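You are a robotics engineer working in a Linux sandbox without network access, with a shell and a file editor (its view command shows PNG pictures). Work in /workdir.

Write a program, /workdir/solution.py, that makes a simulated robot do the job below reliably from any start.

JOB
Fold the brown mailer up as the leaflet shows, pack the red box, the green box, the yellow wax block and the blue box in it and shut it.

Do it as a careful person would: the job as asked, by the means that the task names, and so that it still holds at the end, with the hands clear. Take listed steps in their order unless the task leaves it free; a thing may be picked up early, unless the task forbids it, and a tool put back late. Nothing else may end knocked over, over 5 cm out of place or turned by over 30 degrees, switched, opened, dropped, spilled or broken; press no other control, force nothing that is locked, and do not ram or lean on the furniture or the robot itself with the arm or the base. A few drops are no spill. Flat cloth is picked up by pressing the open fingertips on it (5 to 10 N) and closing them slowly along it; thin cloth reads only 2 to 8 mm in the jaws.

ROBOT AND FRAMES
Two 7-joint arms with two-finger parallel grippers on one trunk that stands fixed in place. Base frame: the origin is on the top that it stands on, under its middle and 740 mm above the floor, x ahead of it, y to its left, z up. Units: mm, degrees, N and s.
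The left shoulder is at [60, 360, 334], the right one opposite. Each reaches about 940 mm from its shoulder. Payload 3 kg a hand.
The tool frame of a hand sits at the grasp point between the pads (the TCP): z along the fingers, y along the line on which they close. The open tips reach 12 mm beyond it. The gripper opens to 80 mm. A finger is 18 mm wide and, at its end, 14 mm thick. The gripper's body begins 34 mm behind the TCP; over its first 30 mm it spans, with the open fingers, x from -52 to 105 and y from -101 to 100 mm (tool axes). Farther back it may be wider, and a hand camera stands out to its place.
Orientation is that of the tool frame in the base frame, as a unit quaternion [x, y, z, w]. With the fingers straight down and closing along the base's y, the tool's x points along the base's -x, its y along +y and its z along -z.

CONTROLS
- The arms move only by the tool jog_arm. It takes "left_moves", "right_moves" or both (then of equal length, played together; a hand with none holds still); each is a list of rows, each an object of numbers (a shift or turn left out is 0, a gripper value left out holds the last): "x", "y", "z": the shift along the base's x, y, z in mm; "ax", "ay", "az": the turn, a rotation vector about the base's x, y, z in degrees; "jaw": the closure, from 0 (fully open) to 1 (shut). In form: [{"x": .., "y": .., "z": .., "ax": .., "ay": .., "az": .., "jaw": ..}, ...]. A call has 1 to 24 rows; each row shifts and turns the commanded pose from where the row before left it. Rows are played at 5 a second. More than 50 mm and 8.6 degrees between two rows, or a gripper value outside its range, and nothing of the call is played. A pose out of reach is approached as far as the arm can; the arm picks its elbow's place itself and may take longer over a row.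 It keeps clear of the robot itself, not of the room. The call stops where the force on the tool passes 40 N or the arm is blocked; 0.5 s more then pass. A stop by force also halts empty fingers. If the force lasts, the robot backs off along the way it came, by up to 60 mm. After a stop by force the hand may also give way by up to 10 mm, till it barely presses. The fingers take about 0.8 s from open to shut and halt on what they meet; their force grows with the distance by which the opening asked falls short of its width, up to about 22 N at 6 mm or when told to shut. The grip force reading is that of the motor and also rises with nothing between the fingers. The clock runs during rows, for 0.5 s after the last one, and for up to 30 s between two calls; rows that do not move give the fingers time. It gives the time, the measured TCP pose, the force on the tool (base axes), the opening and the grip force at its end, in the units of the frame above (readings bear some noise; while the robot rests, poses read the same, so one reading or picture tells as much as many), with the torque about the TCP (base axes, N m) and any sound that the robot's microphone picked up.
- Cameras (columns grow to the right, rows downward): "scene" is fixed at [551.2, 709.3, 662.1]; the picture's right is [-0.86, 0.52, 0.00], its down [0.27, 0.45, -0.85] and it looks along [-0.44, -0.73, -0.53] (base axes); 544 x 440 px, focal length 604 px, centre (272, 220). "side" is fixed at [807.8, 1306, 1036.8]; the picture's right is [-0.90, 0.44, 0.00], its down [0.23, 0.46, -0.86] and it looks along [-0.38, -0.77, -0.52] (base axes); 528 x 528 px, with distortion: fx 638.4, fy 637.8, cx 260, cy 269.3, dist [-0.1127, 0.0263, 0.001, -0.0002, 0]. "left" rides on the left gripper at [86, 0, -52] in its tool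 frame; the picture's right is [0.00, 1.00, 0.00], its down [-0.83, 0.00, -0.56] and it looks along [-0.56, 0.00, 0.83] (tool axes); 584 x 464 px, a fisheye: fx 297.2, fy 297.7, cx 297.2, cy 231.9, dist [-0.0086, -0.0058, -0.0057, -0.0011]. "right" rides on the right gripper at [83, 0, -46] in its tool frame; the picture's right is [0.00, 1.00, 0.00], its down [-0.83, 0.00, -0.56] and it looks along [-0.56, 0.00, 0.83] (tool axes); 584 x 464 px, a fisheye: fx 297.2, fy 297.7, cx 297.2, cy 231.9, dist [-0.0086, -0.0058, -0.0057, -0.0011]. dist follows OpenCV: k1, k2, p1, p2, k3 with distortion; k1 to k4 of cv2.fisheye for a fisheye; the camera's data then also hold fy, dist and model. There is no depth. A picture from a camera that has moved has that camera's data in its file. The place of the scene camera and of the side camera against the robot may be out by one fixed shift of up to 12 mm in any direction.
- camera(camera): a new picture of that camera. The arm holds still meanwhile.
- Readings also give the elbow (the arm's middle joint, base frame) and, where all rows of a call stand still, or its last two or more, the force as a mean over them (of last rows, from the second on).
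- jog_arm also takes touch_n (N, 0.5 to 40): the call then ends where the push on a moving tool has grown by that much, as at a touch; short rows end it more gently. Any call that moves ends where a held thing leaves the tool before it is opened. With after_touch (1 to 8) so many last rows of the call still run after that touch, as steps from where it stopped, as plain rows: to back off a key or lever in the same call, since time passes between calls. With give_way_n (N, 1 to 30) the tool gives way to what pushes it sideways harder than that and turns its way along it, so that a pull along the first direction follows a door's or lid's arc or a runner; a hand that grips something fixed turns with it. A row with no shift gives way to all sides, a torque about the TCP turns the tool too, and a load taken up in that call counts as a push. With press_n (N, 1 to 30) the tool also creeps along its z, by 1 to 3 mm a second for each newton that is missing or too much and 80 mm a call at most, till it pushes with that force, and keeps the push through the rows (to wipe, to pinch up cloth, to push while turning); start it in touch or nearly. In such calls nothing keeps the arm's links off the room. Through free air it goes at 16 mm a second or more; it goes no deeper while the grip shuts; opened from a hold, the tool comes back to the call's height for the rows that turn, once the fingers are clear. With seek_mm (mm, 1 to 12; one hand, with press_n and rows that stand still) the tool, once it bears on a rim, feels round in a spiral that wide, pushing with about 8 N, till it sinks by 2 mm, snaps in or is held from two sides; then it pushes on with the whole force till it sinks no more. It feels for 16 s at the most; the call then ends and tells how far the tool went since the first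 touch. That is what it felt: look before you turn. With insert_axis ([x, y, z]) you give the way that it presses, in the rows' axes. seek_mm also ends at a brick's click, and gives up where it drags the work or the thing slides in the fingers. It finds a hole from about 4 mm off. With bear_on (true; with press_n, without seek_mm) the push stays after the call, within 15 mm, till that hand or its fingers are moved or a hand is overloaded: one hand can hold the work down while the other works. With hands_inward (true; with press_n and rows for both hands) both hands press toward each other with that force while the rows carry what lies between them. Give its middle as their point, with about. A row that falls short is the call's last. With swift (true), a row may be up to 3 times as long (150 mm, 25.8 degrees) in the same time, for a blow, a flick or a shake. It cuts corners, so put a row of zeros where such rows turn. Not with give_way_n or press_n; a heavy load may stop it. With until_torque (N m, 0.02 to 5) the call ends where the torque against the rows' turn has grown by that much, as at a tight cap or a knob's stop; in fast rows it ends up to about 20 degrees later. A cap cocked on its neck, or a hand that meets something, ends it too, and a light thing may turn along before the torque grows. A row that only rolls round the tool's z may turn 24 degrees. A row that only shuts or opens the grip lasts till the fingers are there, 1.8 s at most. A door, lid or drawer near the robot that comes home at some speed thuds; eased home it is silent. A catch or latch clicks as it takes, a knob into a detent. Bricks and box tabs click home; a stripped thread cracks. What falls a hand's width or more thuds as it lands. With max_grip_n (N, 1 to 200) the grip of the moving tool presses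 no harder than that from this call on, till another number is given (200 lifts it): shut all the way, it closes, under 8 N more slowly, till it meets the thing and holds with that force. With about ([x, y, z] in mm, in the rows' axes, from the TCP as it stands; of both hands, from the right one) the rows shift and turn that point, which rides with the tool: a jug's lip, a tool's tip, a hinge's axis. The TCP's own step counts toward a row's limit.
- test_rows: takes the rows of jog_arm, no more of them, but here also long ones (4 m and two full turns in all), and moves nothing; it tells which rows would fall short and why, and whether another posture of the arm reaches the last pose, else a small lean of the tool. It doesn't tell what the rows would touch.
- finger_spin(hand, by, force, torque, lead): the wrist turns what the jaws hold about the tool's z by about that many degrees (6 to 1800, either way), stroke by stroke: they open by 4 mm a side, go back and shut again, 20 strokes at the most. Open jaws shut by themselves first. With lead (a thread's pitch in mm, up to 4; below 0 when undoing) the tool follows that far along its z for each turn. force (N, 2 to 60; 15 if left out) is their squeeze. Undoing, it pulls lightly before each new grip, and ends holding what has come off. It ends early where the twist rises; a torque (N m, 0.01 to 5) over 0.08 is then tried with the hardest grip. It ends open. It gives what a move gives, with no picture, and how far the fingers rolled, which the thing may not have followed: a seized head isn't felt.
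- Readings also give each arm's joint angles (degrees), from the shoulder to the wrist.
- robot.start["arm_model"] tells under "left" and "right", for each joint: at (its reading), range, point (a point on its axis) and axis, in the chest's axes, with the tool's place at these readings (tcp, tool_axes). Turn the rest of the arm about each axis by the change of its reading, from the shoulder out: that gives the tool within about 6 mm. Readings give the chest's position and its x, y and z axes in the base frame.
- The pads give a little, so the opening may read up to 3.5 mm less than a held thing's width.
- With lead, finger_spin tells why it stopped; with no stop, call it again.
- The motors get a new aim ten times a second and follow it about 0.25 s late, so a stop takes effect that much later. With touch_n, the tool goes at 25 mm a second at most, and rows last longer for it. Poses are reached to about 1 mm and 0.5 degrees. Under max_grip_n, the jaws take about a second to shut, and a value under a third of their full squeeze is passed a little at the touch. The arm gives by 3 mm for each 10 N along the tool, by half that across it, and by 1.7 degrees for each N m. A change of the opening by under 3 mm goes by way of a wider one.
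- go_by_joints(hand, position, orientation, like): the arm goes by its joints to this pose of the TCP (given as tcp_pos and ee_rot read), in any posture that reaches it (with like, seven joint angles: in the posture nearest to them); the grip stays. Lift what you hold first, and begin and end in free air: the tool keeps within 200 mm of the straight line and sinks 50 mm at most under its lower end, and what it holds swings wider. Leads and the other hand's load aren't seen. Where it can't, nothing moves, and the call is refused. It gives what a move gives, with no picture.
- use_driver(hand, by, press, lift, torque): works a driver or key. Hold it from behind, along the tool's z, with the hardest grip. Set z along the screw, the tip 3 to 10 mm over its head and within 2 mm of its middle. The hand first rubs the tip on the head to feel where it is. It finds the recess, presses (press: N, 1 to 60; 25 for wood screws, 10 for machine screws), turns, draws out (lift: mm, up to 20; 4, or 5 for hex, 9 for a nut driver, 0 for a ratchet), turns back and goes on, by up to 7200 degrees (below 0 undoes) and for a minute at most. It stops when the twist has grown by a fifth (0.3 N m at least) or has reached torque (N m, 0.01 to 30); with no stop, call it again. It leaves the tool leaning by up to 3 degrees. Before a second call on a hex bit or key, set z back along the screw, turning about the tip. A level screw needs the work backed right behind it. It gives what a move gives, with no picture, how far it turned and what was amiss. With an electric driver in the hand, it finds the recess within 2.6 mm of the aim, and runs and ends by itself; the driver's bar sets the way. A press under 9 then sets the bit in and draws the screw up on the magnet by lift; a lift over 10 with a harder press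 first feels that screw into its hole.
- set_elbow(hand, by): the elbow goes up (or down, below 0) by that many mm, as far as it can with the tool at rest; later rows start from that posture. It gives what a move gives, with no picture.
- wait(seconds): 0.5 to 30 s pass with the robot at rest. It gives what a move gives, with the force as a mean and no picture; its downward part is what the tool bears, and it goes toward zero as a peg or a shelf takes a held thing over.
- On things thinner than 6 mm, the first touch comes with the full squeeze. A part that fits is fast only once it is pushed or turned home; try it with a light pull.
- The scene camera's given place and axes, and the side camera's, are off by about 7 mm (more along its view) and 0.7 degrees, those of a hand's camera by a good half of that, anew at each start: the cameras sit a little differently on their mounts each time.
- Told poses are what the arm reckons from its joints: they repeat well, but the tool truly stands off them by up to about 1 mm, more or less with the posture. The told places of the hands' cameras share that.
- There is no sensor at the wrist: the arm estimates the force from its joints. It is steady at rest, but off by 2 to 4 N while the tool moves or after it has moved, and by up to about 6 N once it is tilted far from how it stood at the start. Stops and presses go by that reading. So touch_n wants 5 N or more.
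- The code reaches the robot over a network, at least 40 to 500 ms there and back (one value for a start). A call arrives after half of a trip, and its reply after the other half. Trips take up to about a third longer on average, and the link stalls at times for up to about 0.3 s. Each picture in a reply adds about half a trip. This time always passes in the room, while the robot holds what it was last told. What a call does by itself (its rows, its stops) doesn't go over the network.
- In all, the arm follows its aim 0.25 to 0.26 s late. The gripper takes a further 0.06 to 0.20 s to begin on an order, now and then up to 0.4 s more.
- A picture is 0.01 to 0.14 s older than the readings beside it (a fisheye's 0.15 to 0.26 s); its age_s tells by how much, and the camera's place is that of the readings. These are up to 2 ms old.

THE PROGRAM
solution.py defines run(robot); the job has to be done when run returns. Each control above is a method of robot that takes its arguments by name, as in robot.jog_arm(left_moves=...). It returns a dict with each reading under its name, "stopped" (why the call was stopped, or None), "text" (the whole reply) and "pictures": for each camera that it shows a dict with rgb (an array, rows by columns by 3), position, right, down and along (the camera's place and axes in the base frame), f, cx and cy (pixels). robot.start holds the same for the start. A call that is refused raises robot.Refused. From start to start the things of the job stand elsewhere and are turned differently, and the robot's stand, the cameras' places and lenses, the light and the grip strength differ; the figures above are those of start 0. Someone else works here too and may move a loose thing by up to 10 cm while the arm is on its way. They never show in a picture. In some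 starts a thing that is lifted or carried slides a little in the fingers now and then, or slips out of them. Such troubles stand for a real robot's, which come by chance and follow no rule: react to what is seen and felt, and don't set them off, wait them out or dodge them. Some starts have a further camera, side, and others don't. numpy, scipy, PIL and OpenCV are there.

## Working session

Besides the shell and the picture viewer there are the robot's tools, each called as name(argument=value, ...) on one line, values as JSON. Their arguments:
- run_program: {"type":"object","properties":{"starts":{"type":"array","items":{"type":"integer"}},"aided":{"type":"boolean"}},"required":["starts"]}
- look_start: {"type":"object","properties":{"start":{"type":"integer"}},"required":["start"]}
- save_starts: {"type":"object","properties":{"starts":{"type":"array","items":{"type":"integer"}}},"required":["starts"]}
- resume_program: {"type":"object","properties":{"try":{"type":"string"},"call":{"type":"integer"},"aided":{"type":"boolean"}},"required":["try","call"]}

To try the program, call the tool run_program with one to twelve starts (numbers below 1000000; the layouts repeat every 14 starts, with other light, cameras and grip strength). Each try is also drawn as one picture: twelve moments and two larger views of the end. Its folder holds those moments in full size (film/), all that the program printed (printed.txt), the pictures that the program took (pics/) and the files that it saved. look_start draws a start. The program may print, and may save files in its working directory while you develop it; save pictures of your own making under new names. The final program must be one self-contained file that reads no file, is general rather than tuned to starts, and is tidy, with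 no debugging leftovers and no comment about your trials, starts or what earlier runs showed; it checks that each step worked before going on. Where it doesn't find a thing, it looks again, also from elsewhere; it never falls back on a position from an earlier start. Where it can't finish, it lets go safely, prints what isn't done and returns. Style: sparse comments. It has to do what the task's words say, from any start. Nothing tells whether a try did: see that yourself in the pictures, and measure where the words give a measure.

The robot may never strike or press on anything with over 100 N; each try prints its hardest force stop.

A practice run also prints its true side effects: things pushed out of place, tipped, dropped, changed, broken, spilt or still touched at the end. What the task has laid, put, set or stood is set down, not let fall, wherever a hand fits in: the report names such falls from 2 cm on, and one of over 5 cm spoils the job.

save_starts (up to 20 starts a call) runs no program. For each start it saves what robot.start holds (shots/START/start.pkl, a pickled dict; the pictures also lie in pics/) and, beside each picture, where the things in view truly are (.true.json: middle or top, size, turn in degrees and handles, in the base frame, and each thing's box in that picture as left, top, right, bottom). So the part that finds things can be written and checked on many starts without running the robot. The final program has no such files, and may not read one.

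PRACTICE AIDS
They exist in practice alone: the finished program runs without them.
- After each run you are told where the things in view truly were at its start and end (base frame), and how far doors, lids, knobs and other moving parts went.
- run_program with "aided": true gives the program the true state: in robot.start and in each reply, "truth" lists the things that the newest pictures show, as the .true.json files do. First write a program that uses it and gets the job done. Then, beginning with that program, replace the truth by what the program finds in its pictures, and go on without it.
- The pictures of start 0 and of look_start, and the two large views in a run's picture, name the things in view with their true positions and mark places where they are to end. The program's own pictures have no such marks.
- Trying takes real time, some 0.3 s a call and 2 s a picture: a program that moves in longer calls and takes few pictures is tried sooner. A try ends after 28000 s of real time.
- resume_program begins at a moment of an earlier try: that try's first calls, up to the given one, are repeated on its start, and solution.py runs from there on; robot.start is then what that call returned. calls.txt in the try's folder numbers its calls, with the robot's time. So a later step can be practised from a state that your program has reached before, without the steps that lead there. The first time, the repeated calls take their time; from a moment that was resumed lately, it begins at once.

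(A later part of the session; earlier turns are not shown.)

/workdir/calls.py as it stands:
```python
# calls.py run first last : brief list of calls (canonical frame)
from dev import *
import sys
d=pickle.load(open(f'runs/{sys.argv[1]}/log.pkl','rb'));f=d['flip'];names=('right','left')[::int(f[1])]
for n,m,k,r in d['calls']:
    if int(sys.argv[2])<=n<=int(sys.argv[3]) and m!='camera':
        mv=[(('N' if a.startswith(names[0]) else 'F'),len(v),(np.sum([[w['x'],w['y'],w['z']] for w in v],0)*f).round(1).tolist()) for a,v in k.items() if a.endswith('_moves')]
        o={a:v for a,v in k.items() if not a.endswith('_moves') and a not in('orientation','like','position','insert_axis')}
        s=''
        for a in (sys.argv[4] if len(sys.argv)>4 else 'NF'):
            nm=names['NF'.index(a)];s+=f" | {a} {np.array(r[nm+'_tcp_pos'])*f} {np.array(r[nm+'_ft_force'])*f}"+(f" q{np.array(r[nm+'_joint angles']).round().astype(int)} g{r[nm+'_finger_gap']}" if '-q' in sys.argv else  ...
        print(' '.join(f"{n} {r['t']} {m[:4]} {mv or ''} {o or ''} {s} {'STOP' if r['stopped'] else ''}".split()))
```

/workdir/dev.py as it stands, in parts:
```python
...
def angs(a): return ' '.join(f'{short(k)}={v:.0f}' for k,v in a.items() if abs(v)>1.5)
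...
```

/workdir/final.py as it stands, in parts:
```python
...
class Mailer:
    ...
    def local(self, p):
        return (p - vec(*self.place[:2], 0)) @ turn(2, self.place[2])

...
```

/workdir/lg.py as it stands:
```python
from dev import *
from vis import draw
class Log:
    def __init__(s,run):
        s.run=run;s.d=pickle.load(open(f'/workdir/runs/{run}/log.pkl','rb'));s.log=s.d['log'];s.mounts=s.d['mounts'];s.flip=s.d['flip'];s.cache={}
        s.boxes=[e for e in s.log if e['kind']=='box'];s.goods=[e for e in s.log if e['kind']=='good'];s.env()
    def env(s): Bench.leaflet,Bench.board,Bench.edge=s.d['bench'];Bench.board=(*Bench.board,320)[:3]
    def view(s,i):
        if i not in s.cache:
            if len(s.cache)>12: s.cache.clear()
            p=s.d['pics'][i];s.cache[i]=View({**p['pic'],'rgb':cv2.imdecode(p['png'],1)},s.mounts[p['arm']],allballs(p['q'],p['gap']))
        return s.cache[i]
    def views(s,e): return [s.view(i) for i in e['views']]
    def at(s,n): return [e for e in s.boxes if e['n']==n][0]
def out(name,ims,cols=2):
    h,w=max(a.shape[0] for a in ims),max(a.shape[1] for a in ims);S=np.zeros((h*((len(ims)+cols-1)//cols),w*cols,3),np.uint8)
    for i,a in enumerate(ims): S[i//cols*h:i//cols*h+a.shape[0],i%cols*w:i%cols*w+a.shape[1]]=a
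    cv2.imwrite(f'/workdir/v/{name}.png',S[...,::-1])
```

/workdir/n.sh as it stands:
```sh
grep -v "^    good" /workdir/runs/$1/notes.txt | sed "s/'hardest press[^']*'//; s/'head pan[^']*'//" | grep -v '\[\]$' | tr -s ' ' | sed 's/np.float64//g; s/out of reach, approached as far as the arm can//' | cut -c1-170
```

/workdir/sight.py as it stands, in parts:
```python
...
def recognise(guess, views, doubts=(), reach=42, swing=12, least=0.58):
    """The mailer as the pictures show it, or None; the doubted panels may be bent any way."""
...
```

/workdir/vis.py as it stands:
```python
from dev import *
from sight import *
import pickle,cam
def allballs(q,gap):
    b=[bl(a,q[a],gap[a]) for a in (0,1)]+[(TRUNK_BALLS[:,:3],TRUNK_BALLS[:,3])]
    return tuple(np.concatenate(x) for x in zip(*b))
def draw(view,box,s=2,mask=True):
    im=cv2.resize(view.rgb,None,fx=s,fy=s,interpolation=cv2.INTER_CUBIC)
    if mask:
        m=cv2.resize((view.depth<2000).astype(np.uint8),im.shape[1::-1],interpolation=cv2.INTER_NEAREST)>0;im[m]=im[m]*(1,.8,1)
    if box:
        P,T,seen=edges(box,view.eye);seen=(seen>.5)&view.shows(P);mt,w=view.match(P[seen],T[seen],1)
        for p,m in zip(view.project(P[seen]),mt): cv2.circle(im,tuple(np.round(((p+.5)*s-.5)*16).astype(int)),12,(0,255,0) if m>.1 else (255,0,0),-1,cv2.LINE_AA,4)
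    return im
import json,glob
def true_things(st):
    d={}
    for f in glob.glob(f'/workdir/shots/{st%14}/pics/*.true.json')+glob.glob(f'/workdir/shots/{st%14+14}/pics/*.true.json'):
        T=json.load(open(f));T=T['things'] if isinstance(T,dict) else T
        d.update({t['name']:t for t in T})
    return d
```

```bash
cd /workdir && python3 calls.py 078_start32 140 154 NF -q | cut -c1-330; ./n.sh 078_start32 | sed -n '/^#148/,/^WITH/p'; echo; python3 calls.py 078_start43 152 166 NF -q| cut -c1-330; cat sp.py nd.py; ls runs/078_start32 runs/078_start32/pics | head -30
```

```text
140 275.9 jog_ [('F', 4, [-0.4, -0.2, -85.0])] | N [ 370.2 -519.8 300. ] [-1.2 -1.6 0.9] q[ -28 -26 -3 148 8 70 -149] g60.1 | F [ 144.8 -144.7 19.5] [-0.4 -0.2 0.3] q[ 82 30 -2 132 -20 17 96] g79.9
141 277.3 jog_ [('F', 4, [0.0, -0.0, -5.0])] | N [ 370.2 -519.7 300. ] [-1.3 -1. 0.9] q[ -28 -26 -3 148 8 70 -149] g60.1 | F [ 145.2 -145.2 16.3] [0.1 1. 3.7] q[ 82 30 -2 132 -20 17 96] g79.9
142 279.3 jog_ [('F', 7, [0.0, -0.0, 0.0])] {'press_n': 18, 'bear_on': True} | N [ 370.2 -519.7 300. ] [-0.2 -0.2 0.4] q[ -28 -26 -3 148 8 70 -149] g60.1 | F [ 145.2 -145.3 16. ] [ 0.2 7.3 19.2] q[ 82 30 -2 132 -20 17 96] g79.9
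143 283.1 go_b {'hand': 'left'} | N [ 395.7 -271.6 253.9] [-0.8 -0.4 2.8] q[ -2 -11 8 142 18 79 -33] g60.1 | F [ 145.2 -145.5 16. ] [ 0. 7.2 18.9] q[ 82 30 -2 132 -20 17 96] g79.9
144 285.3 go_b {'hand': 'left'} | N [ 462.3 -146.1 189.3] [-2. -1.4 2. ] q[ 5 1 22 140 5 47 26] g60.1 | F [ 145.2 -145.6 16. ] [ 0. 6.9 18.9] q[ 82 30 -2 132 -20 17 96] g79.9
145 286.5 jog_ [('N', 1, [0.0, 0.0, 0.0])] | N [ 462.1 -146. 189.4] [-2.1 -1. 1.5] q[ 5 1 22 140 5 47 26] g39.9 | F [ 145.2 -145.7 16. ] [ 0.2 6.8 18.8] q[ 82 30 -2 132 -20 17 96] g79.9
146 291.7 jog_ [('N', 23, [-229.2, 13.6, 16.6])] | N [ 233. -132.5 206.4] [-0.6 1.6 -0.3] q[ 12 2 19 145 30 92 18] g40.3 | F [ 144.7 -145.7 15.7] [-0.4 5.6 18.6] q[ 82 30 -2 132 -20 17 96] g79.9
147 297.3 wait {'seconds': 5} | N [ 233.2 -132.5 206.4] [-1. 2. -0.2] q[ 12 2 19 145 30 92 18] g40.3 | F [ 144.7 -145.8 15.7] [-0.3 5.3 18.3] q[ 82 30 -2 132 -20 17 96] g79.9
149 302.9 jog_ [('N', 24, [63.8, -3.8, 16.9])] | N [ 297. -136.4 223.5] [-0.2 0.9 0.4] q[ 17 -6 13 143 24 82 -99] g0.0 | F [ 144.7 -146.1 15.7] [-0.5 3.5 17.8] q[ 82 30 -2 132 -20 17 96] g79.9
150 308.8 jog_ [('N', 24, [-4.1, 0.2, -112.5])] | N [ 293.5 -136.7 111. ] [0.6 2.6 2.7] q[ 22 2 14 154 24 51 -160] g39.9 | F [ 144.8 -146.2 15.7] [-0.4 3.3 17.5] q[ 82 30 -2 132 -20 17 96] g79.9
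151 311.4 jog_ [('N', 16, [-58.6, 3.5, -68.2])] | N [ 300.4 -135.9 71.4] [-0.8 1.1 0.4] q[ 22 8 15 155 23 40 -160] g39.9 | F [ 144.5 -146.6 17. ] [ 0. -0. 1.7] q[ 82 30 -2 132 -20 17 96] g79.9 STOP
152 313.3 jog_ [('F', 7, [0.0, -0.0, 0.0])] {'press_n': 18, 'bear_on': True} | N [ 299.9 -136.1 70.5] [0.1 0.2 2.1] q[ 22 8 15 155 23 39 -160] g39.9 | F [ 145. -146.9 15.8] [-0.4 5.2 18.7] q[ 81 31 -2 132 -20 17 96] g79.9
153 315.0 jog_ [('N', 12, [-66.2, 2.9, -28.9])] | N [ 291.4 -136.6 64.2] [-1.3 -0.4 -0.7] q[ 22 10 15 154 23 40 -160] g39.9 | F [ 144.4 -147.1 16.3] [0.5 1. 1.2] q[ 82 30 -2 132 -20 17 96] g79.9 STOP
154 321.4 jog_ [('N', 24, [5.5, -0.2, 159.0])] | N [ 297. -136.1 223.2] [-0.2 0.8 -0.4] q[ 18 -6 12 144 24 82 -144] g0.0 | F [ 144.1 -147.3 16.2] [0.5 0.9 2. ] q[ 82 30 -2 132 -20 17 96] g79.9
#148 t297 held [ 193. -156. -93.] tilt1 back=88 lid=18
 N [-25.5 37.7 206.4] err [0.1 0.5 0.1] F [-1. 2. -0.2] q [ 12 2 19 145 30 92 18] gap 40.3
 F [ -7. -49.9 15.7] err [-0.5 -0.5 -0.3] F [-0.3 5.3 18.3] q [ 82 30 -2 132 -20 17 96] gap 79.9
 ! 151 jog_arm ['stopped in row 9 (left hand): force at 40 N']
 ! 153 jog_arm ['the right wrist leant on something, up to 13 N', 'stopped in row 6 (right hand): force at 40 N']
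WITHDRAW the left arm stopped in row 6 (right hand): the force on the tool passed its limit at 40 N (the readings are from after the stop); the commanded pose is now the 

152 338.7 jog_ [('F', 4, [0.0, -0.0, -5.0])] | N [ 370.3 -520.1 299.9] [-0.4 -0.9 -1. ] q[ -54 -27 22 147 18 73 -159] g60.1 | F [ 149.2 -160.4 16. ] [-0.1 -0.7 2.1] q[ 80 32 0 130 -21 18 92] g80.0
153 341.1 jog_ [('F', 7, [0.0, -0.0, 0.0])] {'press_n': 18, 'bear_on': True} | N [ 370.3 -520.1 300. ] [-0.3 -0.8 -0.8] q[ -54 -27 22 147 18 73 -159] g60.1 | F [ 149.3 -160.7 15.7] [-1.1 3.2 17.2] q[ 79 32 0 130 -21 18 92] g80.0
154 346.6 go_b {'hand': 'left'} | N [ 469.7 -186.6 185.2] [-0.6 -1.5 1.9] q[ 0 -1 22 142 6 45 26] g60.1 | F [ 149.3 -160.8 15.7] [-1.3 3.8 16.8] q[ 79 32 0 130 -21 18 92] g80.0
155 348.1 jog_ [('N', 1, [0.0, 0.0, -0.0])] | N [ 469.7 -186.6 185.2] [-0.1 -1.7 2. ] q[ 0 -1 22 142 6 45 26] g40.0 | F [ 149.3 -160.8 15.7] [-1.3 3.7 16.8] q[ 79 32 0 130 -21 18 92] g80.0
156 353.9 jog_ [('N', 24, [-217.6, 30.0, 22.7])] | N [ 251.5 -157.3 207.8] [-0.1 -0.1 0.3] q[ 1 0 24 146 29 92 18] g40.0 | F [ 149.3 -160.9 15.7] [ 1. 3.8 17.5] q[ 80 32 0 130 -21 18 92] g80.0
157 355.0 jog_ [('N', 1, [-13.5, 1.9, -1.6])] | N [ 238.3 -155.6 206.5] [1. 1.3 0.2] q[ 1 0 25 148 30 92 18] g40.0 | F [ 149.3 -160.9 15.8] [ 0.5 3.9 18.2] q[ 80 32 0 130 -21 18 92] g80.0
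158 360.9 wait {'seconds': 5} | N [ 238.2 -155.6 206.5] [1. 0.8 0.1] q[ 1 0 25 148 30 92 18] g40.0 | F [ 149.3 -160.7 15.7] [ 0.6 3.6 17.9] q[ 80 32 0 130 -21 18 92] g80.0
160 367.3 jog_ [('N', 24, [63.3, -8.7, 16.9])] | N [ 301.4 -164. 222.9] [-0.4 1.3 0.5] q[ 9 -8 16 146 24 82 -100] g0.0 | F [ 149.3 -160.8 15.6] [ 0. 2.2 17.9] q[ 80 32 0 129 -21 18 92] g80.0
161 373.8 jog_ [('N', 24, [-4.0, 0.6, -112.5])] | N [ 296.9 -162.9 111.3] [ 0.3 -0.9 1.7] q[ 15 0 16 156 24 51 -161] g40.0 | F [ 149.3 -161. 15.6] [ 0.5 2.4 18.2] q[ 80 32 0 129 -21 18 92] g80.0
162 377.9 jog_ [('N', 16, [-58.1, 8.0, -68.2])] | N [ 244. -155.3 44.2] [ 9.8 -1.8 3.9] q[ 16 14 20 158 31 43 -165] g39.9 | F [ 147.5 -161.4 15.7] [-2.7 3.9 18.9] q[ 80 32 0 129 -21 18 92] g80.0
163 393.8 wait {'seconds': 15} | N [ 243.4 -155.5 44. ] [ 7.8 -1.7 4.2] q[ 16 14 20 158 31 43 -165] g39.9 | F [ 147. -161.6 15.7] [-4.3 2.5 18.8] q[ 80 32 0 129 -21 18 92] g80.0
165 397.6 jog_ [('N', 11, [108.6, -15.0, 152.6])] | N [ 348.6 -170.5 195.3] [-0.9 0.4 -0.5] q[ 8 1 14 140 20 79 -161] g40.0 | F [ 147.2 -161.7 15.7] [-4.1 2.7 18.6] q[ 80 32 0 129 -21 18 92] g80.0
166 398.8 jog_ [('F', 1, [0.0, -0.0, 12.0])] | N [ 348.3 -170.3 195. ] [-0.8 0.6 -0.6] q[ 8 1 14 140 20 79 -161] g40.0 | F [ 149.5 -159.7 19.9] [-0.7 -0. -0.5] q[ 80 31 0 130 -21 18 92] g80.0
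"""python3 sp.py RUN n.. [-h] : the fixed camera's picture taken at (or after) these calls, cropped round the mailer; -h adds the hand views"""
from lg import *
import sys
run=sys.argv[1];L=Log(run);ims=[]
F=sorted(f for f in glob.glob(f'runs/{run}/pics/*_s*.png') if not f.split('/')[-1].startswith('000'));F.sort(key=lambda f:int(f.split('/')[-1].split('_')[0]))
C=[c[0] for c in L.d['calls'] if c[1]=='camera' and c[2]['camera'] in('side','scene')]
assert len(F)==len(C),(len(F),len(C))
for n in [int(a) for a in sys.argv[2:] if a.isdigit()]:
    f=F[np.searchsorted(C,n)];c=json.load(open(f[:-3]+'json'));im=cv2.imread(f)[...,::-1]
    e=min(L.boxes,key=lambda e:abs(e['n']-n));p=e['true'].at(0,20,70)*L.flip-c['position'];z=p@c['along'];x,y=c['cx']+c['f']*(p@c['right'])/z,c['cy']+c['f']*(p@c['down'])/z;r=c['f']*290/z
    ims.append(cv2.warpAffine(np.ascontiguousarray(im),np.array([[250/r,0,250-x*250/r],[0,250/r,200-y*250/r]]),(500,400),flags=cv2.INTER_CUBIC))
    if '-h' in sys.argv: ims+=[draw(v,e['true'],500/584,False) for v in L.views(e)[-2:]]
out('s',ims,min(3,len(ims)))
"""python3 nd.py RUN n.. : distances arm <-> card (nearest logged truth)"""
from lg import *
import sys
L=Log(sys.argv[1]);names=('left','right') if L.flip[1]<0 else ('right','left')
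for n in map(int,sys.argv[2:]):
    r=[c[3] for c in L.d['calls'] if c[0]<=n and 'left_joint angles' in c[3]][-1];e=[e for e in L.boxes if e['n']<=n+1][-1];b=e['true']
    print(n,b.place,angs(b.angles))
    for a in (0,1):
        q=np.array(r[names[a]+'_joint angles']);c,rr,link=body(a,q[None],40);o=[]
        for l in (3,4,5):
            for name in ('lid','tuck',('wing',1),('wing',-1)):
                P=b.cloud([name]);d=(np.linalg.norm(c[0][:,None]-P,axis=-1)-rr[:,None])+999*(link!=l)[:,None];i,j=np.unravel_index(d.argmin(),d.shape)
                if d.min()<25: o+=[short(name),round(d.min()),f'L{l}',b.local(P[j]).round(),b.local(c[0][i]).round()]
        Bench.leaflet,Bench.board,Bench.edge=L.d['bench']
        print('  ','NF'[a],q.round(),'bench',round((Bench.room(c[0])-rr).min()),*o)
runs/078_start32:
calls.txt
film
film.png
log.pkl
notes.txt
pics
printed.txt
solution.py

runs/078_start32/pics:
000_left.json
000_left.png
000_right.json
000_right.png
000_scene.json
000_scene.png
000_side.json
000_side.png
011_right.json
011_right.png
012_left.json
012_left.png
013_side.json
013_side.png
014_side.json
014_side.png
018_left.json
018_left.png
019_right.json
```

```bash
cd /workdir && cat model.py
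```

```text
from core import *


# ---------------------------------------------------------------- the mailer

# The blank in its own frame: u across, v toward the lid, z up; sides are +1 and -1.
# Each panel has its parent, a point on its crease, the way it points and its outline.
CARD = 3.0
HALF_U, HALF_V = 102.5, 63.5
GOODS = {"red box": (105, 36, 20), "green box": (66, 34, 20), "yellow wax block": (60, 35, 18), "blue box": (52, 30, 18)}
BOARD = (300, 150, 12)
FEET = np.array([b for c in TRUNK[:3] for b in beads(*c)]
                + [(60, -360, z, r) for z, r in ((10, 95), (50, 93), (90, 93), (130, 92), (170, 84), (230, 75))])


def symmetric(half):
    return half + [(-u, v) for u, v in half[::-1]]


PANELS = {
    "floor": (None, (0, 0), (0, 1), symmetric([(102.5, -63.5), (102.5, 63.5)])),
    "front": ("floor", (0, -63.5), (0, -1), symmetric([(99.5, -126), (99.5, -63.5)])),
    "back": ("floor", (0, 63.5), (0, 1), symmetric([(99.5, 63.5), (99.5, 126.5)])),
    "lid": ("back", (0, 126.5), (0, 1), symmetric([(92, 126.5), (92, 250)])),
    "tuck": ("lid", (0, 250), (0, 1), symmetric([(87, 250), (87, 287), (81, 301), (67, 307)]))}
for s in (1, -1):
    for name, parent, u0, outline in [
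            ("front ear", "front", 99.5, [(99.5, -124), (134, -122), (159.5, -109), (159.5, -67), (99.5, -67)]),
            ("back ear", "back", 99.5, [(99.5, 67), (159.5, 67), (159.5, 109), (134, 122), (99.5, 124)]),
            ("outer", "floor", 102.5, [(102.5, -64.5), (166, -64.5), (166, 64.5), (102.5, 64.5)]),
            ("rim", ("outer", s), 166, [(166, -61), (173, -61), (173, 61), (166, 61)]),
            ("inner", ("rim", s), 173, [(173, -61), (234.5, -58), (234.5, 58), (173, 61)]),
            ("wing", "lid", 92, [(92, 128), (104, 131), (118, 139), (129, 152), (140, 172), (146, 190),
                                 (146, 224), (92, 242)])]:
        PANELS[name, s] = (parent, (s * u0, 0), (s, 0), [(s * u, v) for u, v in outline[::s]])


class Mailer:
    def __init__(self, x, y, yaw, angles=()):
        self.place = vec(x, y, yaw)
        self.angles = {**dict.fromkeys(PANELS, 0.0), **dict(angles)}

    def at(self, *p):
        return vec(*self.place[:2], 0) + turn(2, self.place[2]) @ vec(*p)

    def local(self, p):
        return (p - vec(*self.place[:2], 0)) @ turn(2, self.place[2])

    def path(self, path):
        return [(self.at(*p), turn(2, self.place[2]) @ R, g) for p, R, g in path]

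    def frames(self):
        """For each panel, the turn and shift that take the flat blank's points to it."""
        out = {None: (turn(2, self.place[2]), vec(*self.place[:2], CARD / 2))}
        for name, (parent, crease, (du, dv), _) in PANELS.items():
            R, t = out[parent]
            fold = turn(0, dv * self.angles[name]) if dv else turn(1, -du * self.angles[name])
            c = vec(*crease, 0)
            out[name] = R @ fold, t + R @ (c - fold @ c)
        return {name: out[name] for name in PANELS}

    def point(self, panel, u, v):
        R, t = self.frames()[panel]
        return t + R @ vec(u, v, 0)

    def cloud(self, names=PANELS):
        frames = self.frames()
        return np.concatenate([GRIDS[n] @ frames[n][0].T + frames[n][1] for n in names])

    def put(self, place):
        return Mailer(*place, self.angles)

    def bent(self, angles):
        return Mailer(*self.place, {**self.angles, **angles})

    def slope(self):
        return self.angles["back"] + self.angles["lid"]

    def chord(self):
        """The slope of the line from the back wall's foot to the end of the tuck flap."""
        _, v, z = self.local(self.point("tuck", 0, 307))
        return np.degrees(np.arctan2(z - CARD / 2, v - HALF_V))

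    def room(self):
        """How far the card is from what it may not touch; flat card slides under the robot's feet."""
        points = self.cloud()
        standing = points[points[:, 2] > 6]
        room = min(Bench.room(points).min(), Bench.edge - 25 - points[:, 0].mean())
        if len(standing):
            room = min(room, gap_between(standing, np.full(len(standing), 5), FEET[:, :3], FEET[:, 3]))
        return room

    def way(self, goal, handle):
        """Places that lead to the goal, smoothly shifted to where the card and the hand on it have room."""
        steps = int(max(abs(goal[2] - self.place[2]) / 10, np.linalg.norm(goal[:2] - self.place[:2]) / 35)) + 1
        line, shifts = np.linspace(self.place, goal, steps + 1), np.mgrid[-72:73:12, -48:49:12, 0:1].reshape(3, -1).T
        jumps = ((shifts[:, None] - shifts) ** 2).sum(-1) / 40
        still = len(shifts) // 2
        totals = [1e9 * (np.arange(len(shifts)) != still)]
        for place in line[1:-1]:
            wanting = [(16 - box.room(), (185 - box.at(*handle)[0]) / 3) for box in map(self.put, place + shifts)]
            totals.append((totals[-1] + jumps).min(1) + (np.maximum(wanting, 0) ** 2).sum(1) + jumps[still] / 20)
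        chosen = [still]
        for total in totals[:0:-1]:
            chosen.append((total + jumps[chosen[-1]]).argmin())
        return list(line[1:] + shifts[chosen[::-1]])


def grid(outline, step=8.0):
    ring = np.array(outline, np.float32)
    us, vs = (np.linspace(a, b, int((b - a) / step) + 2) for a, b in zip(ring.min(0), ring.max(0)))
    return np.array([(u, v, 0) for u in us for v in vs
                     if cv2.pointPolygonTest(ring, (float(u), float(v)), True) > -1])


GRIDS = {name: grid(panel[3]) for name, panel in PANELS.items()}
```

```bash
cd /workdir && python3 calls.py 078_start43 767 782 N -q | cut -c1-230; python3 calls.py 078_start43 802 810 N -q | cut -c1-230; python3 - <<'E'
from lg import *
for r in ['078_start43','076_start40','078_start33','078_start35','076_start28','075_start22','074_start17']:
    L=Log(r)
    for e in L.boxes:
        if e['tag'].startswith(('approach/bend_lid','back_wall','check_roll/first')): t=e['true'];print(r,e['n'],e['tag'],t.place,{k:t.angles[k] for k in('back','lid','tuck')})
E
```

```text
767 1732.0 go_b {'hand': 'right'} | N [ 358.1 -197. 198.9] [-2.1 -0.3 0.2] q[ 7 -9 0 155 51 69 70] g29.4
768 1733.8 jog_ [('F', 2, [0.0, 0.0, 0.0])] | N [ 358.1 -197. 198.9] [-2.4 -0.3 0.1] q[ 7 -9 0 155 51 69 70] g29.4
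769 1737.1 go_b {'hand': 'left'} | N [ 374.8 -100.2 253. ] [-1.7 -1.7 -0.2] q[ 33 -13 3 145 12 57 -18] g29.4
770 1739.1 go_b {'hand': 'left'} | N [369. -34.4 210.8] [-0.8 -0.8 0.2] q[ 44 -6 2 146 0 40 -49] g29.4
771 1740.8 jog_ [('N', 2, [0.0, 0.0, -0.0])] | N [369.2 -34.9 210.4] [-1.1 -0. 0.1] q[ 44 -6 2 146 0 40 -49] g0.0
772 1742.3 wait {'seconds': 0.5} | N [369.2 -34.9 210.4] [-0.9 0.1 0. ] q[ 44 -6 2 146 0 40 -49] g0.0
776 1748.4 jog_ [('N', 10, [2.6, 0.6, -69.0])] | N [372.7 -33.4 143.8] [ 0.5 -0.7 6.4] q[ 44 4 2 147 0 30 -50] g0.0
777 1750.5 jog_ [('N', 6, [-3.0, -0.3, -6.0])] | N [370.2 -33. 137.9] [-0.2 -1. 5.6] q[ 44 4 2 147 0 29 -49] g0.0
778 1755.8 jog_ [('N', 23, [-100.1, -9.2, -19.3])] | N [291.1 -38.8 143.5] [-1.3 -0.8 3.8] q[ 48 -4 7 157 4 27 -44] g5.6 STOP
779 1757.8 jog_ [('N', 8, [-22.4, -4.4, -26.9])] | N [290.3 -39.4 139. ] [ 2.3 -1.6 6.9] q[ 47 -4 7 158 4 26 -44] g0.0 STOP
780 1759.7 jog_ [('N', 7, [-21.6, -3.8, -22.4])] | N [289.1 -40.3 138.8] [ 1.1 -1.9 6.5] q[ 47 -4 8 158 4 26 -44] g0.0 STOP
781 1764.1 jog_ [('N', 17, [79.7, 6.3, -2.9])] | N [368.6 -34.3 135. ] [-0.4 0.1 2.6] q[ 42 4 4 148 -1 27 -48] g0.0
782 1765.3 jog_ [('F', 1, [0.0, -0.0, 0.0])] {'max_grip_n': 200} | N [368.4 -34.3 135. ] [ 0. -0. 2.4] q[ 42 4 4 148 -1 27 -48] g0.0
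802 1812.1 go_b {'hand': 'left'} | N [270.3 -42.4 195.7] [ 2. -3.7 7.1] q[ 20 -19 40 158 20 39 -52] g59.7
803 1814.3 jog_ [('N', 3, [0.0, 0.0, -0.0])] | N [269.6 -41.9 193.5] [ 1. -1.5 2.1] q[ 20 -19 40 158 19 39 -52] g0.0
804 1815.7 wait {'seconds': 0.5} | N [269.7 -41.9 193.6] [ 1.1 -1.6 1.9] q[ 20 -19 40 158 19 39 -52] g0.0
808 1822.5 jog_ [('N', 12, [4.1, 20.6, -69.0])] | N [288.6 -17.9 160. ] [ 1.8 -0.4 5.7] q[ 15 -7 43 155 8 29 -48] g0.0 STOP
809 1825.1 jog_ [('N', 7, [-14.8, -3.9, -34.9])] | N [288.6 -18.3 161.8] [2.3 2. 5.2] q[ 15 -7 43 155 10 29 -49] g0.0 STOP
810 1827.4 jog_ [('N', 7, [-18.8, -24.0, 32.3])] | N [269.8 -42.2 193.9] [-0.9 -0.3 0.3] q[ 20 -19 39 158 20 38 -52] g0.0
078_start43 181 back_wall [ 196. -176.  -98.] {'back': 73.8, 'lid': -12.5, 'tuck': -0.4}
078_start43 502 check_roll/first_roll [280. -87. 110.] {'back': 85.6, 'lid': -12.1, 'tuck': -1.1}
078_start43 775 approach/bend_lid [236. -46. -85.] {'back': 85.7, 'lid': -16.2, 'tuck': 60.4}
078_start43 807 approach/bend_lid [124. -45. -81.] {'back': 83.9, 'lid': -26.8, 'tuck': 68.2}
078_start43 836 approach/bend_lid [123. -44. -81.] {'back': 91.1, 'lid': -20.6, 'tuck': 66.8}
076_start40 170 back_wall [ 176. -158.  -87.] {'back': 68.2, 'lid': 2.7, 'tuck': 0.6}
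076_start40 229 back_wall [ 176. -159.  -87.] {'back': 76.9, 'lid': 1.8, 'tuck': -0.5}
076_start40 545 check_roll/first_roll [271. -94. 103.] {'back': 84.9, 'lid': -5.5, 'tuck': 3.9}
076_start40 795 approach/bend_lid [223. -47. -85.] {'back': 85.3, 'lid': -5.0, 'tuck': 59.8}
078_start33 115 back_wall [ 226. -132.  222.] {'back': 77.5, 'lid': -1.5, 'tuck': -13.7}
078_start33 290 check_roll/first_roll [261. -98. 107.] {'back': 85.7, 'lid': -4.2, 'tuck': -14.1}
078_start33 542 approach/bend_lid [241. -46. -85.] {'back': 85.6, 'lid': -3.7, 'tuck': 60.4}
078_start35 130 back_wall [ 224. -130.  222.] {'back': 78.2, 'lid': -1.3, 'tuck': -14.5}
078_start35 305 check_roll/first_roll [262. -98. 108.] {'back': 85.7, 'lid': -4.2, 'tuck': -14.8}
078_start35 558 approach/bend_lid [238. -46. -85.] {'back': 85.4, 'lid': -3.6, 'tuck': 60.4}
076_start28 117 back_wall [ 225. -129.  222.] {'back': 78.1, 'lid': -1.7, 'tuck': -14.0}
076_start28 346 check_roll/first_roll [235. -47. 109.] {'back': 84.7, 'lid': -2.5, 'tuck': -14.2}
076_start28 638 approach/bend_lid [240. -45. -85.] {'back': 85.2, 'lid': -3.6, 'tuck': 60.5}
075_start22 143 back_wall [ 221. -127.  222.] {'back': 75.7, 'lid': -1.2, 'tuck': -14.0}
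075_start22 314 check_roll/first_roll [263. -96. 108.] {'back': 84.0, 'lid': -4.0, 'tuck': -14.0}
075_start22 564 approach/bend_lid [237. -46. -84.] {'back': 84.8, 'lid': -3.6, 'tuck': 60.2}
074_start17 129 back_wall [ 224. -130.  222.] {'back': 78.1, 'lid': -1.4, 'tuck': -13.8}
074_start17 371 check_roll/first_roll [264. -96. 106.] {'back': 84.9, 'lid': -4.1, 'tuck': -14.2}
074_start17 624 approach/bend_lid [239. -45. -84.] {'back': 85.3, 'lid': -3.6, 'tuck': 60.7}
```

```bash
cd /workdir && ./n.sh 078_start43 | sed -n '/^== packing the red/,/^== packing the green/p'; python3 calls.py 078_start43 570 600 N -q | cut -c1-200; ./n.sh 078_start43 | sed -n '/^#315/,/^WITH/p'; python3 calls.py 078_start43 325 334 NF -q | cut -c1-260; cat lg.py
```

```text
== packing the red box 569
 saw 0.85 (array([ 1.8, 1.1, -0.1]), (-0.3))
#585 t1350 approach/pack [239. -46. -86.] 
 saw NONE
#586 t1350 approach/pack [239. -46. -86.] 
 saw NONE
WITHDRAW the left arm finds no free way
#606 t1399 find_mailer [239. -46. -86.] 
 saw 0.4 None
 saw 0.42 (array([-12.9, 0.3, -1.5]), (-0.3))
== packing the green box 617
570 1326.0 go_b {'hand': 'right'} | N [ 369.7 -519.7 299.9] [ 0.1 -0.1 0.3] q[ -29 -26 -3 148 8 70 -149] g60.5
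571 1327.6 jog_ [('F', 1, [-0.0, 0.0, -0.0])] | N [ 369.7 -519.7 299.9] [ 0. -0.1 0.1] q[ -29 -26 -3 148 8 70 -149] g60.5
572 1331.7 go_b {'hand': 'left'} | N [353.1 53.8 329.4] [ 0.5 -1.6 0. ] q[ 50 -10 6 132 -8 52 -39] g60.5
573 1333.5 go_b {'hand': 'left'} | N [200.6 151.2 122. ] [ 0.2 -0.2 1. ] q[ 72 17 2 132 -1 32 -17] g60.5
574 1335.0 jog_ [('N', 1, [0.0, 0.0, 0.0])] | N [200.7 150.8 121.9] [ 0.1 -0.2 1.2] q[ 72 17 2 132 -1 32 -17] g54.3
575 1336.4 wait {'seconds': 0.5} | N [200.7 150.8 121.9] [ 0.2 -0.1 1.4] q[ 72 17 2 132 -1 32 -17] g54.3
577 1340.0 jog_ [('N', 6, [1.0, 1.6, -92.1])] | N [201.6 152.1 29.3] [-1.4 -0.5 1.4] q[ 72 30 2 129 -3 21 -15] g54.3
578 1342.5 jog_ [('N', 3, [0.0, -0.0, 0.0])] {'max_grip_n': 15} | N [201.7 152.1 29.6] [-0.8 -0.4 1.5] q[ 72 30 2 129 -3 21 -15] g35.8
579 1344.5 jog_ [('N', 5, [0.0, -0.0, 93.0])] | N [201.2 151.7 122.9] [ 0. -0.1 0. ] q[ 71 17 4 131 -2 32 -16] g35.8
580 1346.7 go_b {'hand': 'left'} | N [225.9 76. 174.1] [ 0. 0.2 -0.2] q[ 70 1 -1 143 0 35 21] g35.8
581 1348.8 go_b {'hand': 'left'} | N [235.7 -3.2 104.9] [-1.7 0.9 -0.4] q[ 68 3 -4 157 0 20 59] g35.8
582 1350.2 wait {'seconds': 0.5} | N [235.7 -3.2 104.9] [-1.6 -0. -0.7] q[ 68 3 -4 157 0 20 60] g35.8
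587 1365.8 jog_ [('F', 1, [0.0, -0.0, 0.0])] {'max_grip_n': 200} | N [235.7 -3.2 104.9] [-2.1 0.1 -1. ] q[ 68 3 -4 157 0 20 60] g35.8
588 1367.5 jog_ [('F', 4, [0.0, -0.0, 110.0])] | N [235.7 -3.2 104.9] [-2.2 -0.1 -0.6] q[ 68 3 -4 157 0 20 60] g35.8
589 1369.8 jog_ [('N', 3, [0.0, -0.0, 0.0])] {'max_grip_n': 200} | N [235.7 -3.2 104.5] [-2.3 0.2 -0.1] q[ 68 3 -4 157 0 20 60] g59.5
590 1371.5 jog_ [('N', 4, [0.0, -0.0, 110.0])] | N [235.4 -3.4 215. ] [ 0.1 -1.3 0. ] q[ 63 -15 1 155 0 40 60] g59.5
591 1377.5 go_b {'hand': 'left'} | N [ 340.1 -190. 400. ] [-0.3 0.8 0.1] q[ 33 -42 -1 147 -1 76 -148] g59.5
592 1378.8 jog_ [('N', 1, [0.0, -0.0, 0.0])] | N [ 340.1 -189.9 399.9] [-0.2 0.7 0.6] q[ 33 -42 -1 147 -1 76 -148] g79.6
593 1383.5 go_b {'hand': 'right'} | N [ 340.1 -189.9 399.9] [-0.4 -0.1 0.3] q[ 33 -42 -1 147 -1 76 -148] g79.6
594 1385.0 go_b {'hand': 'right'} | N [ 340.1 -190.1 399.9] [-0.9 -0.2 -0.1] q[ 33 -42 -1 147 -1 76 -148] g79.6
595 1386.5 wait {'seconds': 0.5} | N [ 340.1 -189.9 399.9] [-0.7 -0.1 -0.1] q[ 33 -42 -1 147 -1 76 -148] g79.6
598 1390.8 go_b {'hand': 'left'} | N [ 342. -396.5 326.8] [-1.6 1. 1.8] q[ 3 -35 -11 150 -1 85 -165] g79.6
599 1392.8 go_b {'hand': 'left'} | N [ 370.2 -520.7 299.5] [-1.8 -1.6 1.4] q[ -29 -26 -2 148 8 70 -150] g79.6
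600 1394.1 jog_ [('N', 1, [0.0, -0.0, 0.0])] | N [ 370.2 -520.3 299.6] [-1.4 -1.5 1.6] q[ -29 -26 -2 148 8 70 -150] g59.5
#315 t709 steer/bring/present/ears [ 294. -213. 88.] back=74
#319 t726 held [ 295. -213. 88.] fe+=142
 N [-70.9 -65.8 49.6] err [-0.2 -0.1 -0.3] F [-0.3 -1.8 1.8] q [ -22 9 37 168 32 8 -104] gap 2.9
 F [111. -25.8 42.2] err [-0.6 0.6 0.2] F [-0.5 -0.3 -0.4] q [ 58 28 2 129 -3 22 -119] gap 59.5
#324 t731 ears [ 294. -213. 88.] fe+=83
 ! 327 jog_arm ['stopped in row 19 (right hand): force at 47 N']
 ! 328 jog_arm ['stopped in row 5 (right hand): force at 49 N']
#331 t754 held [ 309. -230. 87.] tilt2 front=88 be+=145 outer+=-2 outer-=2
 N [-87.3 -77.5 53.1] err [ 0.1 0.5 -0.1] F [-1.2 -3.2 -0.4] q [ -25 9 38 168 34 5 -108] gap 2.9
 F [111.6 32.3 40.6] err [-1. 0.2 -0.5] F [ 0.1 0.7 -1. ] q [ 78 26 -10 134 42 19 -151] gap 69.9
#336 t759 ears [ 310. -229. 87.] tilt2 be+=85
 saw NONE
#337 t759 ears [ 310. -229. 87.] tilt2 
 saw NONE
WITHDRAW the mailer isn't seen where it should be
325 737.7 go_b {'hand': 'right'} | N [ 359.1 -285.3 49.7] [-0.6 -2. 0.6] q[ -22 9 37 168 32 8 -104] g2.9 | F [228.8 -29.1 83.8] [-0.6 0.3 -1.5] q[ 64 11 -1 149 78 31 -186] g59.7
326 739.8 jog_ [('F', 3, [0.0, -0.0, -0.0])] | N [ 359.1 -285.3 49.6] [-0.5 -2.1 0.9] q[ -22 9 37 168 32 8 -104] g2.9 | F [228.9 -29.2 83.6] [-0.3 0.2 -1.1] q[ 64 11 -1 148 77 31 -186] g0.0
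327 744.4 jog_ [('F', 23, [38.1, -71.4, -42.8])] | N [ 366.3 -295.2 52.8] [ 1.9 -4.9 -0.5] q[ -23 8 37 168 33 6 -105] g2.9 | F [274.9 -40.1 39.9] [-4.1 3.2 2.5] q[ 67 22 -5 141 60 24 -175] g64.7 STOP
328 746.2 jog_ [('F', 8, [-7.9, -60.7, 1.2])] | N [ 370.4 -302.9 53.2] [ 0.4 -2. 0.4] q[ -24 9 37 168 34 5 -107] g2.9 | F [281.5 -52.2 41.5] [-0.6 0.2 0.8] q[ 68 23 -5 139 56 23 -170] g65.3 STOP
329 748.5 jog_ [('F', 7, [-14.5, -48.6, -0.4])] | N [ 370.6 -302.4 53.1] [-0.6 -3.3 -0.2] q[ -24 9 38 168 34 5 -108] g2.9 | F [ 266.1 -100.7 40.5] [ 1.2 0.9 -0.2] q[ 78 26 -10 134 42 19 -151] g69.9
330 754.4 wait {'seconds': 5} | N [ 370.5 -302.4 53.1] [-1.2 -3.2 -0.4] q[ -25 9 38 168 34 5 -108] g2.9 | F [ 266. -100.6 40.6] [ 0.1 0.7 -1. ] q[ 78 26 -10 134 42 19 -151] g69.9
332 757.6 jog_ [('F', 8, [12.0, 51.4, 66.0])] | N [ 370.9 -302.2 53. ] [ 0. -1.4 0.2] q[ -25 9 38 168 34 5 -108] g2.9 | F [278.2 -48.9 106.5] [-0.4 -0.6 -0.4] q[ 69 12 -9 143 42 30 -157] g70.1
333 759.0 wait {'seconds': 0.5} | N [ 370.9 -302.2 53. ] [ 0.1 -1.3 0.1] q[ -25 9 38 168 34 5 -108] g2.9 | F [278.4 -49. 106.4] [-0.3 -0.4 -0.8] q[ 69 12 -9 143 42 30 -157] g70.1
from dev import *
from vis import draw
class Log:
    def __init__(s,run):
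        s.run=run;s.d=pickle.load(open(f'/workdir/runs/{run}/log.pkl','rb'));s.log=s.d['log'];s.mounts=s.d['mounts'];s.flip=s.d['flip'];s.cache={}
        s.boxes=[e for e in s.log if e['kind']=='box'];s.goods=[e for e in s.log if e['kind']=='good'];s.env()
    def env(s): Bench.leaflet,Bench.board,Bench.edge=s.d['bench'];Bench.board=(*Bench.board,320)[:3]
    def view(s,i):
        if i not in s.cache:
            if len(s.cache)>12: s.cache.clear()
            p=s.d['pics'][i];s.cache[i]=View({**p['pic'],'rgb':cv2.imdecode(p['png'],1)},s.mounts[p['arm']],allballs(p['q'],p['gap']))
        return s.cache[i]
    def views(s,e): return [s.view(i) for i in e['views']]
    def at(s,n): return [e for e in s.boxes if e['n']==n][0]
def out(name,ims,cols=2):
    h,w=max(a.shape[0] for a in ims),max(a.shape[1] for a in ims);S=np.zeros((h*((len(ims)+cols-1)//cols),w*cols,3),np.uint8)
    for i,a in enumerate(ims): S[i//cols*h:i//cols*h+a.shape[0],i%cols*w:i%cols*w+a.shape[1]]=a
    cv2.imwrite(f'/workdir/v/{name}.png',S[...,::-1])
```

```bash
cd /workdir && python3 - <<'E'
from lg import *
L=Log('078_start43');e=[e for e in L.boxes if e['n']<=326][-1];b=e['true'];print(b.place,angs(b.angles))
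V=L.views(e);s=recognise(e['guess'],V,e['doubts']);print(s.place,angs(s.angles))
C={c[0]:c for c in L.d['calls']}
p=np.array(C[326][3]['right_tcp_pos'])*L.flip
for i,r in enumerate(C[327][2]['right_moves']):
    p=p+vec(r['x'],r['y'],r['z'])*L.flip;print(i+1,b.local(p),round(80-80*r['jaw']))
print(C[327][3]['text'][:900])
E
grep -h -B3 -A1 "force at" runs/07[0-8]*/notes.txt | grep -A3 "ears" | grep "force at" | head; for r in runs/06[5-9]* runs/07*; do awk -v r=$r '/^==/{s=$0} /force at/{print r,s,$0}' $r/notes.txt 2>/dev/null; done | sed 's/jog_arm//; s/stopped in//' | cut -c6-130 | grep -v "back wall\|front wall"
```

```text
[ 294. -213.   88.] front=86 back=74 lid=-13 fe+=83 fe-=-8
[ 295.3 -213.    88.5] front=87 back=73 lid=-11 tuck=2 fe+=83 fe-=-9
1 [181.4  71.5  83.6] 0
2 [181.4  76.5  74.6] 0
3 [181.3  81.5  65.6] 0
4 [181.3  86.5  56.6] 0
5 [181.3  91.5  47.6] 0
6 [181.2  96.5  38.6] 0
7 [170.2  96.4  38.6] 0
8 [159.2  96.3  38.6] 0
9 [158.3  84.4  37.7] 0
10 [161.9  76.1  37. ] 8
11 [165.4  67.8  36.3] 16
12 [168.9  59.5  35.6] 24
13 [170.7  50.9  35.6] 34
14 [172.5  42.3  35.6] 44
15 [174.3  33.7  35.6] 54
16 [168.7  27.2  36.2] 62
17 [163.2  20.8  36.8] 70
18 [153.   18.6  37.5] 70
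19 [142.9  16.5  38.3] 70
20 [134.7  18.5  39.2] 70
21 [126.5  20.6  40.1] 70
22 [118.9  25.8  40.4] 70
23 [111.4  30.9  40.8] 70
t: 744.4
left_tcp_pos: [366.3, 295.2, 52.8]
left_ee_rot: [0.683, 0.727, -0.062, 0.038]
left_ft_force: [1.9, 4.9, -0.5]
left_ft_torque: [0.17, -0.3, 0.25]
left_finger_gap: 2.9
left_finger_force: 32.9
left_joint angles: [-22.7, 8.4, 36.9, 167.8, 32.8, 6.1, -105.0]
left_elbow: [181.9, 357.0, 637.0]
right_tcp_pos: [274.9, 40.1, 39.9]
right_ee_rot: [0.986, 0.007, -0.125, -0.114]
right_ft_force: [-4.1, -3.2, 2.5]
right_ft_torque: [0.18, -0.03, 0.02]
right_finger_gap: 64.7
right_finger_force: 0.2
right_joint angles: [66.8, 22.0, -4.6, 140.7, 60.3, 23.9, -175.3]
right_elbow: [142.9, -184.1, 596.1]
right joints allow a turn about the tool's z of: [300.0, -120.0]
chest position: [0.2, -0.0, 333.9]
chest axes: [[1.0, 0.0, 0.0], [0.0, 1.0, 0.0], [0.0, 0.0, 1.0]]
stops so far: 2, the hardest at 47 N
stopped in row 19 (right hand): the force on the tool passed its limit at 47 N (the readings are from 
  ! 167 jog_arm ['stopped in row 18 (left hand): force at 40 N']
  ! 327 jog_arm ['stopped in row 19 (right hand): force at 47 N']
  ! 328 jog_arm ['stopped in row 5 (right hand): force at 49 N']
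066_start6 == bending the wings in 474   ! 491  [' row 3 (right hand): force at 50 N']
069_start6 == leading the wings in 504   ! 519  [' row 7 (left hand): force at 50 N']
070_start2 == folding a pair of ears in 125   ! 167  [' row 18 (left hand): force at 40 N']
070_start2 == leading the wings in 547   ! 562  [' row 8 (right hand): force at 45 N']
070_start2 == leading the wings in 547   ! 580 go_by_joints ['stopped (left hand): force at 44 N']
070_start2 == leading the wings in 547   ! 599 go_by_joints ['stopped (left hand): force at 45 N']
070_start6 == rolling a side wall in 262   ! 349  [' row 12 (right hand): force at 52 N']
070_start6 == rolling a side wall in 262   ! 350  [' row 6 (right hand): force at 49 N']
070_start6 == rolling a side wall in 262   ! 401  [' row 12 (right hand): force at 50 N']
070_start6 == rolling a side wall in 262   ! 402  [' row 8 (right hand): force at 51 N']
070_start6 == rolling a side wall in 262   ! 453  [' row 12 (right hand): force at 54 N']
070_start6 == rolling a side wall in 262   ! 454  [' row 7 (right hand): force at 51 N']
073_start6 == shutting the lid   ! 591  [' row 4 (right hand): force at 52 N']
075_start15 == rolling a side wall in 426   ! 503  ['hardest press of base, trunk or arm so far: 39 N', ' row 12 (left hand):
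075_start15 == rolling a side wall in 426   ! 504  ['hardest press of base, trunk or arm so far: 39 N', ' row 5 (left hand): 
075_start15 == rolling a side wall in 426   ! 558  ['hardest press of base, trunk or arm so far: 39 N', ' row 12 (left hand):
075_start15 == rolling a side wall in 426   ! 559  ['hardest press of base, trunk or arm so far: 39 N', ' row 5 (left hand): 
075_start15 == rolling a side wall in 426   ! 613  ['hardest press of base, trunk or arm so far: 39 N', ' row 12 (left hand):
075_start15 == rolling a side wall in 426   ! 614  ['hardest press of base, trunk or arm so far: 39 N', ' row 6 (left hand): 
075_start18 == rolling a side wall in 437   ! 522  ['hardest press of base, trunk or arm so far: 35 N', ' row 10 (left hand):
075_start18 == rolling a side wall in 437   ! 523  ['hardest press of base, trunk or arm so far: 35 N', ' row 4 (left hand): 
075_start18 == rolling a side wall in 437   ! 578  ['hardest press of base, trunk or arm so far: 35 N', ' row 10 (left hand):
075_start18 == rolling a side wall in 437   ! 579  ['hardest press of base, trunk or arm so far: 35 N', ' row 4 (left hand): 
075_start18 == rolling a side wall in 437   ! 634  ['hardest press of base, trunk or arm so far: 35 N', ' row 10 (left hand):
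075_start18 == rolling a side wall in 437   ! 635  ['hardest press of base, trunk or arm so far: 35 N', ' row 4 (left hand): 
075_start26 == rolling a side wall in 525   ! 602  ['hardest press of base, trunk or arm so far: 39 N', ' row 11 (left hand):
075_start26 == rolling a side wall in 525   ! 603  ['hardest press of base, trunk or arm so far: 39 N', ' row 5 (left hand): 
075_start26 == rolling a side wall in 525   ! 657  ['hardest press of base, trunk or arm so far: 39 N', ' row 11 (left hand):
075_start26 == rolling a side wall in 525   ! 658  ['hardest press of base, trunk or arm so far: 39 N', ' row 5 (left hand): 
075_start26 == rolling a side wall in 525   ! 712  ['hardest press of base, trunk or arm so far: 39 N', ' row 10 (left hand):
075_start26 == rolling a side wall in 525   ! 713  ['hardest press of base, trunk or arm so far: 39 N', ' row 4 (left hand): 
078_start43 == folding a pair of ears in 300   ! 327  [' row 19 (right hand): force at 47 N']
078_start43 == folding a pair of ears in 300   ! 328  [' row 5 (right hand): force at 49 N']
078_start43 == bending the lid 766   ! 778  [' row 22 (left hand): force at 50 N']
078_start43 == bending the lid 766   ! 779  [' row 6 (left hand): force at 51 N']
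078_start43 == bending the lid 766   ! 780  [' row 5 (left hand): force at 48 N']
078_start43 == bending the lid 766   ! 808  [' row 11 (left hand): force at 45 N']
078_start43 == bending the lid 766   ! 809  [' row 6 (left hand): force at 46 N']
```

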